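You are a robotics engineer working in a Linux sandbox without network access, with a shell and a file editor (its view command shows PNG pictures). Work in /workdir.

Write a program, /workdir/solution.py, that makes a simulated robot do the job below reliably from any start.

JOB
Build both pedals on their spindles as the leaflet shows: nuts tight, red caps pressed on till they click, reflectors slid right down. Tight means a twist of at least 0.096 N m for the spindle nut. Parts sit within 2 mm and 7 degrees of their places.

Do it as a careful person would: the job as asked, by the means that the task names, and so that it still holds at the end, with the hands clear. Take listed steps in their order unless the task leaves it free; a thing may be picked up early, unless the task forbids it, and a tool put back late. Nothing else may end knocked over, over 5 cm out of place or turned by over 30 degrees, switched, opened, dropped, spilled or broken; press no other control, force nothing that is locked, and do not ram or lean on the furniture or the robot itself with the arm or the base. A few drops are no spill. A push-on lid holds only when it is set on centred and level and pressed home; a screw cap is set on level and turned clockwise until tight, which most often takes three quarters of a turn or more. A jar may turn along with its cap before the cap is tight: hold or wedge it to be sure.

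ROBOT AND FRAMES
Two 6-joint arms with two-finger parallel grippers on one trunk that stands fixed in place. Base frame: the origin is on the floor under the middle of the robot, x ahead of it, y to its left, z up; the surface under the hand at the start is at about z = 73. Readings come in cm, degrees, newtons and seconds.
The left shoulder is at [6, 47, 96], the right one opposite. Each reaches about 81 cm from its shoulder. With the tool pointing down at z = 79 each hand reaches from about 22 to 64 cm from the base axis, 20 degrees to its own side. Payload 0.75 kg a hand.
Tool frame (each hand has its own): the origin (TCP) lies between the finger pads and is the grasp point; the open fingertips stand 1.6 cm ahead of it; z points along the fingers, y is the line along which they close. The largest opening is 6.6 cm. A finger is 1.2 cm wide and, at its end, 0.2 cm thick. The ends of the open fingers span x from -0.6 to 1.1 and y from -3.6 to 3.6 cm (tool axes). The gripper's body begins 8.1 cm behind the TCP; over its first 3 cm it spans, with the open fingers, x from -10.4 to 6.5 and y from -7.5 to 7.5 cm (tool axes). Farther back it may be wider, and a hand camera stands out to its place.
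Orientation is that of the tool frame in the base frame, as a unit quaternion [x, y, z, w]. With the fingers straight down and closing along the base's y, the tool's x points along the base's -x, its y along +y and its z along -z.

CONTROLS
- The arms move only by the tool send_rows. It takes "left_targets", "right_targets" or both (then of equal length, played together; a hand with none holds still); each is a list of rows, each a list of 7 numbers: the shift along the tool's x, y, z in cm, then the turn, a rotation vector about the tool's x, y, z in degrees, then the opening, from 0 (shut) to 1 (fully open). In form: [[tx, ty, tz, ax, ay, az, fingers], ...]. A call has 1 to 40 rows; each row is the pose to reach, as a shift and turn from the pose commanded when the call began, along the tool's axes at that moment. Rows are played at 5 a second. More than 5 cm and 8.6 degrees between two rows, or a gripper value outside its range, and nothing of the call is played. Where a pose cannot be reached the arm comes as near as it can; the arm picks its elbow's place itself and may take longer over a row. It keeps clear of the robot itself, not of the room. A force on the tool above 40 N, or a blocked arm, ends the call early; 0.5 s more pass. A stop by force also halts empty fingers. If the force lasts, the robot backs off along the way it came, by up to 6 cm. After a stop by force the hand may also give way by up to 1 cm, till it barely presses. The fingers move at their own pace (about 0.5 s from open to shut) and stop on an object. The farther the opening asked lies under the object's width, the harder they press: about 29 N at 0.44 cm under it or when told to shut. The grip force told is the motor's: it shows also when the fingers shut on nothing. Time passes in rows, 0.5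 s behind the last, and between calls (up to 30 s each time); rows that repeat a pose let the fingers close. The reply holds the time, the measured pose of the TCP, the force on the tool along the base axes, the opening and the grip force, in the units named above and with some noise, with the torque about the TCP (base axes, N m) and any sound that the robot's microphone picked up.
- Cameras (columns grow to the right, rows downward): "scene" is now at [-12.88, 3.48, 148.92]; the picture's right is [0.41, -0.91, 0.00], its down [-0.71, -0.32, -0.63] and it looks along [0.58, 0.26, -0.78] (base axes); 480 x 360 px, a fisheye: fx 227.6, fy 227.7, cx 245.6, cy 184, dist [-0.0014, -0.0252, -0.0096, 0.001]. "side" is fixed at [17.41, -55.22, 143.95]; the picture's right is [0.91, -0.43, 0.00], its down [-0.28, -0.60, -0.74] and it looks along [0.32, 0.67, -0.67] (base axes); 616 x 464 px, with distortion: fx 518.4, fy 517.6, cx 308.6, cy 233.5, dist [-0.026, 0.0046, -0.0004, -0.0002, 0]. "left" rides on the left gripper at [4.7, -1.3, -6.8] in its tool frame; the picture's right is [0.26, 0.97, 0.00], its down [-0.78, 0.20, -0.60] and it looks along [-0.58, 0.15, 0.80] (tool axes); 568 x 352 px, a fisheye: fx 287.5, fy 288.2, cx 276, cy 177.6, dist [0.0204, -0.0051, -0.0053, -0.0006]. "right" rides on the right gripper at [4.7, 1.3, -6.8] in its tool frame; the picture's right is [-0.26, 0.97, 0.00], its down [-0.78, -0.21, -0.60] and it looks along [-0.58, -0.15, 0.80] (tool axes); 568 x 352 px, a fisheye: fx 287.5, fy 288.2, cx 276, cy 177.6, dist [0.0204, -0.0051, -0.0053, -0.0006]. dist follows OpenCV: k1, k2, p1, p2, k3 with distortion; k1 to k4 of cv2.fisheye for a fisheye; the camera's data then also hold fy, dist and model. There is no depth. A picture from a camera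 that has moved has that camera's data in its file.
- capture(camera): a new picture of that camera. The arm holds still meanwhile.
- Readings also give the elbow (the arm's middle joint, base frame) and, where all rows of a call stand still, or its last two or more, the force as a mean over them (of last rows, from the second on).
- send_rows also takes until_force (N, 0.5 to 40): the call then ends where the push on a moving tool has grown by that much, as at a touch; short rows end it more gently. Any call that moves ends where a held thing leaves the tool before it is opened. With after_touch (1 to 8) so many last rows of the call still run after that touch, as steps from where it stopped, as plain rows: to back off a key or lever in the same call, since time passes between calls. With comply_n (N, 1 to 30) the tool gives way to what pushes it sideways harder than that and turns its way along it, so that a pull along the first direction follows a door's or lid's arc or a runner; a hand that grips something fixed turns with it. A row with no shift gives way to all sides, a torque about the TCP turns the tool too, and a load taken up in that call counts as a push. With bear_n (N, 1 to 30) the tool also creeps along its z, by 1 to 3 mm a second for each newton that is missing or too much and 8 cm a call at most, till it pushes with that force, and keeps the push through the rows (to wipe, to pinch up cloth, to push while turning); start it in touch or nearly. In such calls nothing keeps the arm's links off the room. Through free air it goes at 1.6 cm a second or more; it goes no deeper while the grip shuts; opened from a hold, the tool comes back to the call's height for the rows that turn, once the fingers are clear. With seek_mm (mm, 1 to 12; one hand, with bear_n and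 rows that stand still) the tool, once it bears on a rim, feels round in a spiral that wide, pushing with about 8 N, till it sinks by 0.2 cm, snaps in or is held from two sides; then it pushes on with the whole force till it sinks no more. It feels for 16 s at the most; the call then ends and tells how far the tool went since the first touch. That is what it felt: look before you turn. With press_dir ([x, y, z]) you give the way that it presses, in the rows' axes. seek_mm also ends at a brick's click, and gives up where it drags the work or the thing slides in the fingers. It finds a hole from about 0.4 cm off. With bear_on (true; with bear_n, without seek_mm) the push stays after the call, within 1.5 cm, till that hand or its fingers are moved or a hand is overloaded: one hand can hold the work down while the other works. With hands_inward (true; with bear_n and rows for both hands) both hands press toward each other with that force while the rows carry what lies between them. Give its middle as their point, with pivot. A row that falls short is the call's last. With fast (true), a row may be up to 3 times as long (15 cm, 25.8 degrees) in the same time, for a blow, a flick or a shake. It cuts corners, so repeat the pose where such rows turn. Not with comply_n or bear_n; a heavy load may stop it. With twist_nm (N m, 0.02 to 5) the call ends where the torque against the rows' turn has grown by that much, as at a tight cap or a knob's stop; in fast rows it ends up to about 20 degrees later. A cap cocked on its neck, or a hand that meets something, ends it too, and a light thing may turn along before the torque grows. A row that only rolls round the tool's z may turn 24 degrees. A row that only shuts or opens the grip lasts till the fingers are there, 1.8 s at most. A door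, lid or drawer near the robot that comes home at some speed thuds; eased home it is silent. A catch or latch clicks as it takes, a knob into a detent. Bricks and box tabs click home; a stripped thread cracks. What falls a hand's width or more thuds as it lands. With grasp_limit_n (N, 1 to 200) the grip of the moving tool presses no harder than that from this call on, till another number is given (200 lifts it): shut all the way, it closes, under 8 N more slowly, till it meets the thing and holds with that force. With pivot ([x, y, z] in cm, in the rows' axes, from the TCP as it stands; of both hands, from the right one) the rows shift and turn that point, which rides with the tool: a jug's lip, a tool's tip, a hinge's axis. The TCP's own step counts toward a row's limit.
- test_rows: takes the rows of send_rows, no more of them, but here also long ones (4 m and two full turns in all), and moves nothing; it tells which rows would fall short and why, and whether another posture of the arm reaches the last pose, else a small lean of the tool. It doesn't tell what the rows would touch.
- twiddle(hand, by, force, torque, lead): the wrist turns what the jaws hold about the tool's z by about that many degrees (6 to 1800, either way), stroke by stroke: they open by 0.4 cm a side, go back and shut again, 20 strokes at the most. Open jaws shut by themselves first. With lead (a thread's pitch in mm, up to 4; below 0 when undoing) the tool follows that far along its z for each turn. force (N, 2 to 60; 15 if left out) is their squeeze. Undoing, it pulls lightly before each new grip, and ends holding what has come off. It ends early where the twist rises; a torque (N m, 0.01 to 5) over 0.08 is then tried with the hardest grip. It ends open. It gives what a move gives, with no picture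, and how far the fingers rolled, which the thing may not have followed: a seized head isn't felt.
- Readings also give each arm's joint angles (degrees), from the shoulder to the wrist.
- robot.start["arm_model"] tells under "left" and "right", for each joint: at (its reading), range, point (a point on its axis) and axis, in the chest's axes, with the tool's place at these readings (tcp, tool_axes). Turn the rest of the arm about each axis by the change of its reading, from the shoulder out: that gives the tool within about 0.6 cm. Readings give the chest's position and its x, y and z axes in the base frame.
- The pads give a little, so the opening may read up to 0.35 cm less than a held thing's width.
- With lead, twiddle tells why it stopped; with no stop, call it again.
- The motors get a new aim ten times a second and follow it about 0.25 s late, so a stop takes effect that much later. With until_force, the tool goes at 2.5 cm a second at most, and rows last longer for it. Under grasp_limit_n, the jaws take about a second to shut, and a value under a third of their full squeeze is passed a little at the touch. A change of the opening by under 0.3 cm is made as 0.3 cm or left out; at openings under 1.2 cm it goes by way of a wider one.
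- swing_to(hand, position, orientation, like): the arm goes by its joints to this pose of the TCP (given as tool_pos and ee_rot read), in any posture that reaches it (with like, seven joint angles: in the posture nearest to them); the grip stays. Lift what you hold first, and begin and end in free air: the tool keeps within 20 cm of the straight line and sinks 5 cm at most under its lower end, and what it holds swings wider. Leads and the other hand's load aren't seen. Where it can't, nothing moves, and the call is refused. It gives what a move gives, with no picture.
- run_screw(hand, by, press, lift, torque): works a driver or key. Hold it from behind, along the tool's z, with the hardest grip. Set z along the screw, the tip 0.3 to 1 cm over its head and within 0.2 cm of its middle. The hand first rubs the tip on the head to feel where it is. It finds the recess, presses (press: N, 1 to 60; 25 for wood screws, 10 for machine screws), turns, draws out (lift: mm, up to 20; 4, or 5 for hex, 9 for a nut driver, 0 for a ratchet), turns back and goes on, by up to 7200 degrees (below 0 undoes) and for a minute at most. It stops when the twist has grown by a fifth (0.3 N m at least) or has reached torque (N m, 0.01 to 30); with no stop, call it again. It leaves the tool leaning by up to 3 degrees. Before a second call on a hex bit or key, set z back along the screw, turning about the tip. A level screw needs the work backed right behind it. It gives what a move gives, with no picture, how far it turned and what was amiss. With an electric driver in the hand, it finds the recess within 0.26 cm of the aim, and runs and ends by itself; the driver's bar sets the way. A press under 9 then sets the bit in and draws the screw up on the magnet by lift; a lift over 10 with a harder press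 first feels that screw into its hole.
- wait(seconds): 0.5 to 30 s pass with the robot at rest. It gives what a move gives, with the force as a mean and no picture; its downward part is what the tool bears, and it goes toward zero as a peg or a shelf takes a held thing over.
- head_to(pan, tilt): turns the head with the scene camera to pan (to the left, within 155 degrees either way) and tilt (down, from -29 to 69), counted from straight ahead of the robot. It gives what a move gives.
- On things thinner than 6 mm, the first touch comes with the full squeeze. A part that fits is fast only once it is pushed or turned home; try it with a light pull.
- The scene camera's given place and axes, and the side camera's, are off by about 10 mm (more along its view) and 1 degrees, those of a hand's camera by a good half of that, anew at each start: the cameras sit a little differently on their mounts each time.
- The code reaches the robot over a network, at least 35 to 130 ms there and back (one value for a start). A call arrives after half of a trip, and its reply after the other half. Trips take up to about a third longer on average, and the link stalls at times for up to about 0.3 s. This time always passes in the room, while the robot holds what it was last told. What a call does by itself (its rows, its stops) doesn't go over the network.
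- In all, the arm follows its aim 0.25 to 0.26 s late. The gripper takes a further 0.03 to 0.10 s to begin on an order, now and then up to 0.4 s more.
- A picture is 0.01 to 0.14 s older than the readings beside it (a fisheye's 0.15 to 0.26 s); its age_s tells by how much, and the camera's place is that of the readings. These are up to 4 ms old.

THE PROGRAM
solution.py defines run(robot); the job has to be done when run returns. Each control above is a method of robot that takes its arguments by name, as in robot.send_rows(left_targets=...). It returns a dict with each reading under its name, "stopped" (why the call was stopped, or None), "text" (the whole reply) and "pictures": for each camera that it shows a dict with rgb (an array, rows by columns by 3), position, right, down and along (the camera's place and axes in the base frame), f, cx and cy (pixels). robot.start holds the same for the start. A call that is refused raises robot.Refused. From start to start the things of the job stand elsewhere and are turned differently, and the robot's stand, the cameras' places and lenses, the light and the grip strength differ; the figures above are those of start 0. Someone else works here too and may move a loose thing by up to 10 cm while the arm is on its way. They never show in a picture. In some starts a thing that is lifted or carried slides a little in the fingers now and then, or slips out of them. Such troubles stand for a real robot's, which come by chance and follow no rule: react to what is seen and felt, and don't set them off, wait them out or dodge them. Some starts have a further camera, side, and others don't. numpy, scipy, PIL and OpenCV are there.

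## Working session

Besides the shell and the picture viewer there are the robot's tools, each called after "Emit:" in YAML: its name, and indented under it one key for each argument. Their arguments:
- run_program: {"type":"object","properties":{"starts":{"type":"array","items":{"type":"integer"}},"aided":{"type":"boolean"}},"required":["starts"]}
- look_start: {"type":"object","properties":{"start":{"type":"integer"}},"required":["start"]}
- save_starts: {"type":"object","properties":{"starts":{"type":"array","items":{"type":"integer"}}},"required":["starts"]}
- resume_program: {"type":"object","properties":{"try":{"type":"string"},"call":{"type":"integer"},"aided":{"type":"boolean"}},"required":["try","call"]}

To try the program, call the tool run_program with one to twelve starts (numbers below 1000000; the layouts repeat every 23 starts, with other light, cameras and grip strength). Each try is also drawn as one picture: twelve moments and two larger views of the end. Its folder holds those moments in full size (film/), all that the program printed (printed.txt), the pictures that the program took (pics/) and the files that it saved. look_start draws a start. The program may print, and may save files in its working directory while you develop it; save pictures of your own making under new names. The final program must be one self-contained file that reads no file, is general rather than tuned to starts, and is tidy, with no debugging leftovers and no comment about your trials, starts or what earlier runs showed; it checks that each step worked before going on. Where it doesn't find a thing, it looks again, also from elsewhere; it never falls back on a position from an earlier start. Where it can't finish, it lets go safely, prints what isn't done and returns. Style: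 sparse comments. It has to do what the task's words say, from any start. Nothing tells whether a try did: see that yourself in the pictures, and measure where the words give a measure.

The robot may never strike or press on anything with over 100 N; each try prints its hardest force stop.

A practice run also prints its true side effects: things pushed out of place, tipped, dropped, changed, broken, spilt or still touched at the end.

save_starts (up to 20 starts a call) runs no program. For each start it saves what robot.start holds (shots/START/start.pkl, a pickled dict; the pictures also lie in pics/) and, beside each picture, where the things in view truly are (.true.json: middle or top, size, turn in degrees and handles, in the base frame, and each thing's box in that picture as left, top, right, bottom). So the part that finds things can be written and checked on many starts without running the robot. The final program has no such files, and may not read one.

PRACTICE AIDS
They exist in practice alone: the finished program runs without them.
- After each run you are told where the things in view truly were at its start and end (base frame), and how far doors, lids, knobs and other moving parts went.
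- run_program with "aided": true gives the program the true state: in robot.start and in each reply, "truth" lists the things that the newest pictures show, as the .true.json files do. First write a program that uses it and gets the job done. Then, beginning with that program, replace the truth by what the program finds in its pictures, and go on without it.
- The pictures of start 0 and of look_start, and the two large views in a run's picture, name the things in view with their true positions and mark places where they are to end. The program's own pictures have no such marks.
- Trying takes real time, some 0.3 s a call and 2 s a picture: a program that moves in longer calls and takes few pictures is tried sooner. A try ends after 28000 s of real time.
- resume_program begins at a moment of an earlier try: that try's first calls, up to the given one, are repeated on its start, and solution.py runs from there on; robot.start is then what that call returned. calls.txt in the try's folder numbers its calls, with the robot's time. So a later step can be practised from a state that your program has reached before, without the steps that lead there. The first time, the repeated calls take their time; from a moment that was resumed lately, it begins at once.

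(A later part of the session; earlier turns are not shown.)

```bash
cd /workdir; ls; wc -l src/*.py dev/*.py old/*.py old/src_v1/*
```

```text
dev
old
pics
runs
shots
solution.py
src
start0
   122 src/a_geom.py
    99 src/b_view.py
   194 src/c_shapes.py
    62 src/d_fingers.py
    55 src/e_parts.py
   173 src/f_arm.py
   113 src/g_filter.py
   120 src/h_find.py
   191 src/i_bench.py
    55 dev/ba.py
    12 dev/cover.py
     4 dev/dump.py
    22 dev/e1.py
     5 dev/e2.py
    15 dev/e3.py
    31 dev/e4.py
    22 dev/e5.py
    27 dev/e6.py
    41 dev/kin.py
    24 dev/layouts.py
     4 dev/lib.py
    16 dev/mont.py
    34 dev/pm.py
    11 dev/show41.py
    15 dev/show41b.py
    17 dev/show41c.py
    17 dev/zoom.py
   174 old/ex.py
    57 old/pm.py
   103 old/src_v1/a_geom.py
    99 old/src_v1/b_view.py
   188 old/src_v1/c_shapes.py
    69 old/src_v1/d_fingers.py
    51 old/src_v1/e_parts.py
   183 old/src_v1/f_arm.py
    78 old/src_v1/g_bench.py
    83 old/src_v1/h_plan.py
  2586 total
```

```bash
cd /workdir; cat src/a_geom.py src/b_view.py src/c_shapes.py
```

```text
"""Builds a pair of pedals on their spindles: bodies, bearings, nuts, caps, reflectors.

The spindles stand too far out for a hand that points straight down, so both arms draw the
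holder nearer first and push it back at the end. The arms' readings are too coarse for the fits:
each picture is matched against models of the parts, and one filter keeps the parts' poses
together with the errors of the arms and cameras.

Lengths are in cm, angles in degrees, poses 4x4 matrices in the base frame.
"""
import itertools

import cv2
import numpy as np
from scipy import linalg, ndimage
from scipy.spatial.transform import Rotation

DEG = np.pi / 180
EX, EY, EZ = np.eye(3)
TABLE = 73.0


class Failed(Exception):
    """A step could not be done."""


def rx(a):
    c, s = np.cos(a * DEG), np.sin(a * DEG)
    return np.array([[1, 0, 0], [0, c, -s], [0, s, c]])


def ry(a):
    c, s = np.cos(a * DEG), np.sin(a * DEG)
    return np.array([[c, 0, s], [0, 1, 0], [-s, 0, c]])


def rz(a):
    c, s = np.cos(a * DEG), np.sin(a * DEG)
    return np.array([[c, -s, 0], [s, c, 0], [0, 0, 1]])


def rot(vector):
    return cv2.Rodrigues(np.asarray(vector, float) * DEG)[0]


def rotvec(R):
    sine = np.array([R[2, 1] - R[1, 2], R[0, 2] - R[2, 0], R[1, 0] - R[0, 1]]) / 2
    cosine, size = (R[0, 0] + R[1, 1] + R[2, 2] - 1) / 2, np.sqrt(sine @ sine) + 1e-15
    if cosine < -0.99:
        return Rotation.from_matrix(R).as_rotvec() / DEG
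    return sine * (np.arctan2(size, cosine) / size / DEG)


def pose(p=(0, 0, 0), R=None):
    M = np.eye(4)
    M[:3, 3] = p
    if R is not None:
        M[:3, :3] = R
    return M


def inv(M):
    return pose(-M[:3, :3].T @ M[:3, 3], M[:3, :3].T)


def up(M, height):
    return pose((0, 0, height)) @ M


def apply(M, points):
    return np.asarray(points, float) @ M[:3, :3].T + M[:3, 3]


def step(x):
    """The pose for a shift x[:3] and a rotation vector x[3:]."""
    return pose(x[:3], rot(x[3:]))


def unstep(M):
    return np.concatenate([M[:3, 3], rotvec(M[:3, :3])])


def carried(M):
    """Maps a small step of a frame to the step of another that rides on it at M."""
    A, (x, y, z) = np.zeros((6, 6)), M[:3, 3]
    A[:3, :3] = A[3:, 3:] = M[:3, :3].T
    A[:3, 3:] = M[:3, :3].T @ [[0, z, -y], [-z, 0, x], [y, -x, 0]] * DEG
    return A


def norm(v):
    return np.sqrt(np.einsum("...i,...i", v, v))


def unit(v):
    return v / np.maximum(norm(v), 1e-12)[..., None]


def wrap(a, period=360):
    return (a + period / 2) % period - period / 2


def heading(v):
    return np.arctan2(v[1], v[0]) / DEG


def angle(a, b):
    return np.arccos(min(max(unit(a) @ unit(b), -1), 1)) / DEG


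def swing(a, b):
    """The shortest rotation that takes direction a to direction b."""
    axis = np.cross(a, b)
    if norm(axis) < 1e-9:
        axis = np.cross(a, EY if abs(a[1]) < 0.9 else EX)
    return rot(unit(axis) * angle(a, b))


def aim(azimuth, tilt, flip):
    """Tool axes with level jaws, tilted from straight down; flip puts the camera on top."""
    return rz(azimuth) @ ry(180 - tilt) @ rz(180 if flip else 0)


GAMMA = 2.2


class View:
    """One picture, with the lens model and the camera's pose."""

    def __init__(self, picture, camera=None):
        self.rgb, self.camera = picture["rgb"].astype(np.float32), camera
        self.f = np.array([picture["f"], picture.get("fy", picture["f"])])
        self.c = np.array([picture["cx"], picture["cy"]])
        self.k = np.asarray(picture.get("dist", np.zeros(4)))[:4]
        self.size = np.array(self.rgb.shape[1::-1])
        axes = np.array([picture["right"], picture["down"], picture["along"]]).T
        self.told = pose(picture["position"], Rotation.from_matrix(axes).as_matrix())
        self.pose = self.told
        self.light = (self.rgb / 255) ** GAMMA
        self.tone = tone(cv2.GaussianBlur(self.rgb, (0, 0), 0.8))
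        self.hidden, self.tint, self.support = np.zeros(self.rgb.shape[:2], bool), np.zeros(3), {}

    def _bend(self, t):
        t2 = t * t
        return 1 + t2 * (self.k[0] + t2 * (self.k[1] + t2 * (self.k[2] + t2 * self.k[3])))

    def pixels(self, X):
        r = np.maximum(np.hypot(X[..., 0], X[..., 1]), 1e-9)
        t = np.arctan2(r, X[..., 2])
        return X[..., :2] * (t * self._bend(np.minimum(t, 1.3)) / r)[..., None] * self.f + self.c

    def rays(self, uv):
        x = (np.asarray(uv, float) - self.c) / self.f
        bent = np.maximum(norm(x), 1e-9)
        t = bent
        for _ in range(4):
            t = bent / self._bend(np.minimum(t, 1.3))
        return np.concatenate([x * (np.sin(t) / bent)[..., None], np.cos(t)[..., None]], -1)

    def project(self, points):
        return self.pixels(apply(inv(self.pose), points))

    def at_height(self, uv, z):
        d = self.rays(uv) @ self.pose[:3, :3].T
        return self.pose[:3, 3] + d * ((z - self.pose[2, 3]) / np.minimum(d[..., 2], -1e-3))[..., None]

    def shows(self, uv, margin=4):
        inside = np.all((uv >= margin) & (uv <= self.size - 1 - margin), -1)
        inside &= norm((uv - self.c) / self.f) < 1.04
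        ij = np.clip(np.round(uv), 0, self.size - 1).astype(int)
        return inside & ~self.hidden[ij[..., 1], ij[..., 0]]

    def normals(self, X, tangent):
        """Pixels of edge points, the edge's normal there, and the pixels per cm along it."""
        uv = self.pixels(X)
        along = (self.pixels(X + 0.01 * tangent) - uv) / 0.01
        return uv, unit(along)[:, ::-1] * [-1, 1], norm(along)

    def slopes(self, X, normal):
        """How far an edge moves along its normal for each cm that its point moves."""
        uv = self.pixels(X)
        return np.stack([np.sum((self.pixels(X + 0.001 * e) - uv) * normal, 1) for e in np.eye(3)], 1) / 0.001

    def profiles(self, image, uv, normal, offsets):
        line = uv[:, None] + offsets[..., None] * normal[:, None]
        side = normal[:, None, ::-1] * [1, -1]
        taps = [(line + s * side).astype(np.float32) for s in (-1.3, 0, 1.3)]
        return sum(cv2.remap(image, t, None, cv2.INTER_LINEAR, borderMode=cv2.BORDER_REPLICATE) for t in taps) / 3

    def edges(self, uv, normal, change, span):
        """Searches along each normal for the expected change of tone: offsets, and which were found."""
        offsets = np.arange(-span - 2, span + 3, dtype=float)
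        size = norm(change)
        level = np.einsum("nkc,nc->nk", self.profiles(self.tone, uv, normal, offsets[None]), unit(change))
        rise = (level[:, 4:] - level[:, :-4]) / size[:, None]
        offsets = offsets[2:-2]
        peak = np.zeros(rise.shape, bool)
        peak[:, 1:-1] = (rise[:, 1:-1] >= rise[:, :-2]) & (rise[:, 1:-1] > rise[:, 2:])
        peak &= self.shows(uv[:, None] + offsets[:, None] * normal[:, None], 2)
        score = np.where(peak, np.minimum(rise, 0.6 + 0.1 * rise) * (1 - 0.5 * (offsets / span) ** 2), 0)
        best = score.argmax(1)
        found = score.max(1) > 0.14
        at = offsets[best]
        taps = np.arange(-2.5, 2.6, 0.5)
        for _ in range(3):
            rgb = self.profiles(self.light, uv, normal, at[:, None] + taps)
            rise = np.einsum("nkc,nc->nk", np.diff(rgb, axis=1), unit(rgb[:, -2:].sum(1) - rgb[:, :2].sum(1)))
            weight = np.maximum(rise, 0) * np.hanning(len(taps) + 3)[2:-2] + 1e-9
            at = at + np.clip(1.5 * (weight @ (taps[1:] - 0.25)) / weight.sum(1), -1, 1)
        return at, found & (np.abs(at - offsets[best]) < 2.2)


def tone(rgb):
    """Two colour ratios and the brightness, on a log scale: light and shade change them little."""
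    r, g, b = np.moveaxis(np.log(np.asarray(rgb, np.float32) + 14), -1, 0)
    return np.stack([1.5 * (r - g), g - b, 0.5 * g], -1)


def robust(residual, scale):
    return 1 / (1 + (residual / scale) ** 2) ** 2


COLOURS = {
    "table": (178, 175, 152), "wood": (222, 175, 112), "green": (104, 123, 101), "paper": (238, 230, 212),
    "peg": (135, 95, 52), "black": (46, 41, 35), "steel": (140, 133, 122), "blue": (72, 92, 150),
    "brass": (190, 138, 42), "red": (165, 42, 32), "amber": (205, 100, 16), "slate": (48, 52, 40),
    "rim": (130, 95, 50), "shine": (115, 108, 98), "none": (0, 0, 0),
}
STUFF = {name: i for i, name in enumerate(COLOURS)}
TONES = tone(list(COLOURS.values()))


class Shape:
    """A box or an upright cylinder. Its top may look different, also in rings: (radius, stuff)."""

    def __init__(self, centre, half, is_round, stuff, top=None, rings=()):
        self.centre, self.half, self.round = np.array(centre, float), np.array(half, float), is_round
        self.stuff, self.top, self.rings = STUFF[stuff], STUFF[top or stuff], rings
        self.traced = self.top != STUFF["none"]

    def outline(self):
        """Points on the edges in units of the half sizes, their tangents and their spacing."""
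        parts = []
        if self.round:
            circles = [(1, 1), (1, -1)] + [(r / self.half[0], 1) for r, _ in self.rings]
            for r, z in circles:
                n = int(12 + 50 * r * self.half[0])
                a = np.arange(n) * 2 * np.pi / n
                parts.append(np.c_[r * np.cos(a), r * np.sin(a), np.full(n, z), -np.sin(a), np.cos(a), 0 * a,
                                   np.full(n, 2 * np.pi * r * self.half[0] / n)])
            return np.vstack(parts)
        for axis, s1, s2 in itertools.product(range(3), (-1, 1), (-1, 1)):
            n = int(min(2 * self.half[axis] / 0.12, 12 + 2 * self.half[axis] / 0.5)) + 1
            row = np.zeros((n, 7))
            row[:, axis] = (np.arange(n) + 0.5) / n * 2 - 1
            row[:, (axis + 1) % 3], row[:, (axis + 2) % 3] = s1, s2
            row[:, 3 + axis], row[:, 6] = 1, 2 * self.half[axis] / n
            parts.append(row)
        return np.vstack(parts)

    def flanks(self, eye):
        """The two lines along which a cylinder's side is seen edge-on."""
        d = eye[:2] - self.centre[:2]
        if not self.round or norm(d) <= self.half[0] * 1.05:
            return np.zeros((0, 7))
        n = int(2 * self.half[2] / 0.12) + 1
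        a = np.repeat(heading(d) * DEG + np.arccos(self.half[0] / norm(d)) * np.array([-1, 1]), n)
        z = np.tile((np.arange(n) + 0.5) / n * 2 - 1, 2)
        return np.c_[np.cos(a), np.sin(a), z, 0 * a, 0 * a, 1 + 0 * a, 0 * a + 2 * self.half[2] / n]

    def hit(self, eye, rays):
        """Distance along each ray to this shape (inf for a miss) and the stuff met there."""
        o = eye - self.centre
        t1, t2 = (-self.half - o)[:, None] / rays, (self.half - o)[:, None] / rays
        near, far = np.minimum(t1, t2), np.maximum(t1, t2)
        if self.round:
            a = rays[0] ** 2 + rays[1] ** 2
            b = (o[:2] @ rays[:2]) / a
            root = b * b - (o[:2] @ o[:2] - self.half[0] ** 2) / a
            width = np.where(root > 0, np.sqrt(np.abs(root)), -np.inf)
            near[:2], far[:2] = -b - width, -b + width
        t = near.max(0)
        stuff = np.full(len(t), self.stuff)
        if o[2] > self.half[2]:
            on_top = near[2] == t
            stuff[on_top] = self.top
            for r, name in self.rings:
                stuff[on_top & (np.hypot(*(o[:2, None] + near[2] * rays[:2])) < r)] = STUFF[name]
        return np.where((t < far.min(0)) & (t > 0), t, np.inf), stuff


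def box(xs, ys, zs, stuff, **looks):
    spans = np.array([xs, ys, zs], float)
    return Shape(spans.mean(1), np.abs(spans[:, 1] - spans[:, 0]) / 2, False, stuff, **looks)


def cylinder(x, y, radius, zs, stuff, **looks):
    return Shape((x, y, np.mean(zs)), (radius, radius, (zs[1] - zs[0]) / 2), True, stuff, **looks)


class Model:
    def __init__(self, shapes):
        self.shapes = shapes
        self.outlines = [s.outline() if s.traced else np.zeros((0, 7)) for s in shapes]
        self.centres = np.array([s.centre for s in shapes])
        self.halves = np.array([s.half for s in shapes])
        self.rounds = np.array([s.round for s in shapes])
        self.low, self.high = (self.centres - self.halves).min(0), (self.centres + self.halves).max(0)
        self.middle, self.radius = (self.low + self.high) / 2, norm(self.high - self.low) / 2
        points = np.vstack([s.centre + s.half * s.outline()[:, :3] for s in shapes])
        self.points = points[np.unique(np.round(points / 0.6), axis=0, return_index=True)[1]]

    def edge_points(self, eye):
        rows = [np.vstack([o, s.flanks(eye)]) if s.traced else o for s, o in zip(self.shapes, self.outlines)]
        owner = np.repeat(np.arange(len(rows)), [len(r) for r in rows])
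        rows = np.vstack(rows)
        return self.centres[owner] + rows[:, :3] * self.halves[owner], rows[:, 3:6], rows[:, 6]

    def distance(self, points):
        q = np.abs(points[:, None] - self.centres)
        q[:, self.rounds, :2] = norm(q[:, self.rounds, :2])[..., None] * [1, 0] - [0, 9]
        q -= self.halves
        return np.min(norm(np.maximum(q, 0)) + np.minimum(q.max(-1), 0), 1)


class Thing:
    """Something with a pose, given in the frame of the thing or arm that it rides on."""

    def __init__(self, kind, state, parent=None):
        self.kind, self.model, self.state, self.parent = kind, MODELS.get(kind), state, parent
        self.slot, self.seen = None, 0

    @property
    def pose(self):
        return self.parent.pose @ self.state if self.parent else self.state

    @property
    def at(self):
        return self.pose[:3, 3]

    @property
    def axis(self):
        return self.pose[:3, 2]

    @property
    def middle(self):
        return apply(self.pose, self.model.middle)

    def correct(self, state, change):
        self.state = state @ step(change)

    def slopes(self):
        return np.eye(6)


def cast(things, eye, rays):
    """Distance to the first thing on each ray, its stuff and its index; the table lies behind all."""
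    depth, stuff, which = np.full(len(rays), 300.0), np.zeros(len(rays), int), np.full(len(rays), -1)
    for i, thing in enumerate(things):
        M, model = thing.pose, thing.model
        o, d = (eye - M[:3, 3]) @ M[:3, :3], M[:3, :3].T @ rays.T + 1e-12
        to = model.centres - o
        close = (to @ d) ** 2 > (np.sum(to * to, 1) - np.sum(model.halves ** 2, 1))[:, None]
        for k in np.flatnonzero(close.any(1)):
            rows = np.flatnonzero(close[k])
            t, s = model.shapes[k].hit(o, d[:, rows])
            first = t < depth[rows]
            rows = rows[first]
            depth[rows], stuff[rows], which[rows] = t[first], s[first], i
    return depth, stuff, which


class Match:
    """The edge points of a thing that part two stuffs in a view, and where the view shows them."""

    def __init__(self, view, thing, things):
        self.view, self.thing = view, thing
        eye, M = view.pose[:3, 3], inv(view.pose) @ thing.pose
        points, tangents, spacing = thing.model.edge_points(apply(inv(thing.pose), eye))
        X = apply(M, points)
        uv, normal, scale = view.normals(X, tangents @ M[:3, :3].T)
        gap = 1.5 + min(thing.model.radius, 10) / 2.5
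        count = np.floor(np.cumsum(np.minimum(spacing * scale / gap, 1)))
        keep = np.flatnonzero((np.diff(count, prepend=0) > 0) & view.shows(uv) & (scale * norm(X) > 60))
        probes = uv[keep] + np.array([-2.2, -0.15, 0.15, 2.2])[:, None, None] * normal[keep]
        depth, stuff, _ = cast(things, eye, view.rays(probes.reshape(-1, 2)) @ view.pose[:3, :3].T)
        depth, stuff, far = depth.reshape(4, -1), stuff.reshape(4, -1), norm(X[keep])
        good = (stuff[1] != stuff[2]) & ((stuff[0] == stuff[1]) & (stuff[2] == stuff[3]) | (thing.kind == "bearing"))
        good &= np.all(stuff != STUFF["none"], 0) & (np.abs(depth[1:3].min(0) - far) < 0.1 + 0.012 * far)
        good &= np.all(stuff != STUFF["shine"], 0) | np.any(stuff == STUFF["blue"], 0)
        self.points, self.tangents = points[keep[good]], tangents[keep[good]]
        self.change = (TONES[stuff[2]] - TONES[stuff[1]])[good]

    def search(self, span):
        """Finds how far each edge lies off, and how that changes with the thing's pose."""
        M = inv(self.view.pose) @ self.thing.pose
        X = apply(M, self.points)
        uv, normal, _ = self.view.normals(X, self.tangents @ M[:3, :3].T)
        offset, self.found = self.view.edges(uv, normal, self.change, span)
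        g = self.view.slopes(X[self.found], normal[self.found]) @ M[:3, :3]
        self.misses, self.slopes = offset[self.found], np.c_[g, np.cross(self.points[self.found], g) * DEG]

    def support(self):
        return np.sum(np.abs(self.misses) < 1.2) / len(self.points)


def solve(J, misses, weights, cover, offset, span):
    """Robust least squares: the new offset from the prior's middle, and the information gained."""
    x = offset
    for scale in np.geomspace(2 * span, max(1.2, span / 3), 5):
        weighted = J.T * (weights * robust(misses - J @ (x - offset), scale) / max(0.7, span / 6) ** 2)
        information = weighted @ J
        x = np.linalg.solve(np.eye(len(x)) + cover @ information, cover @ (weighted @ misses + information @ offset))
    return x, information
```

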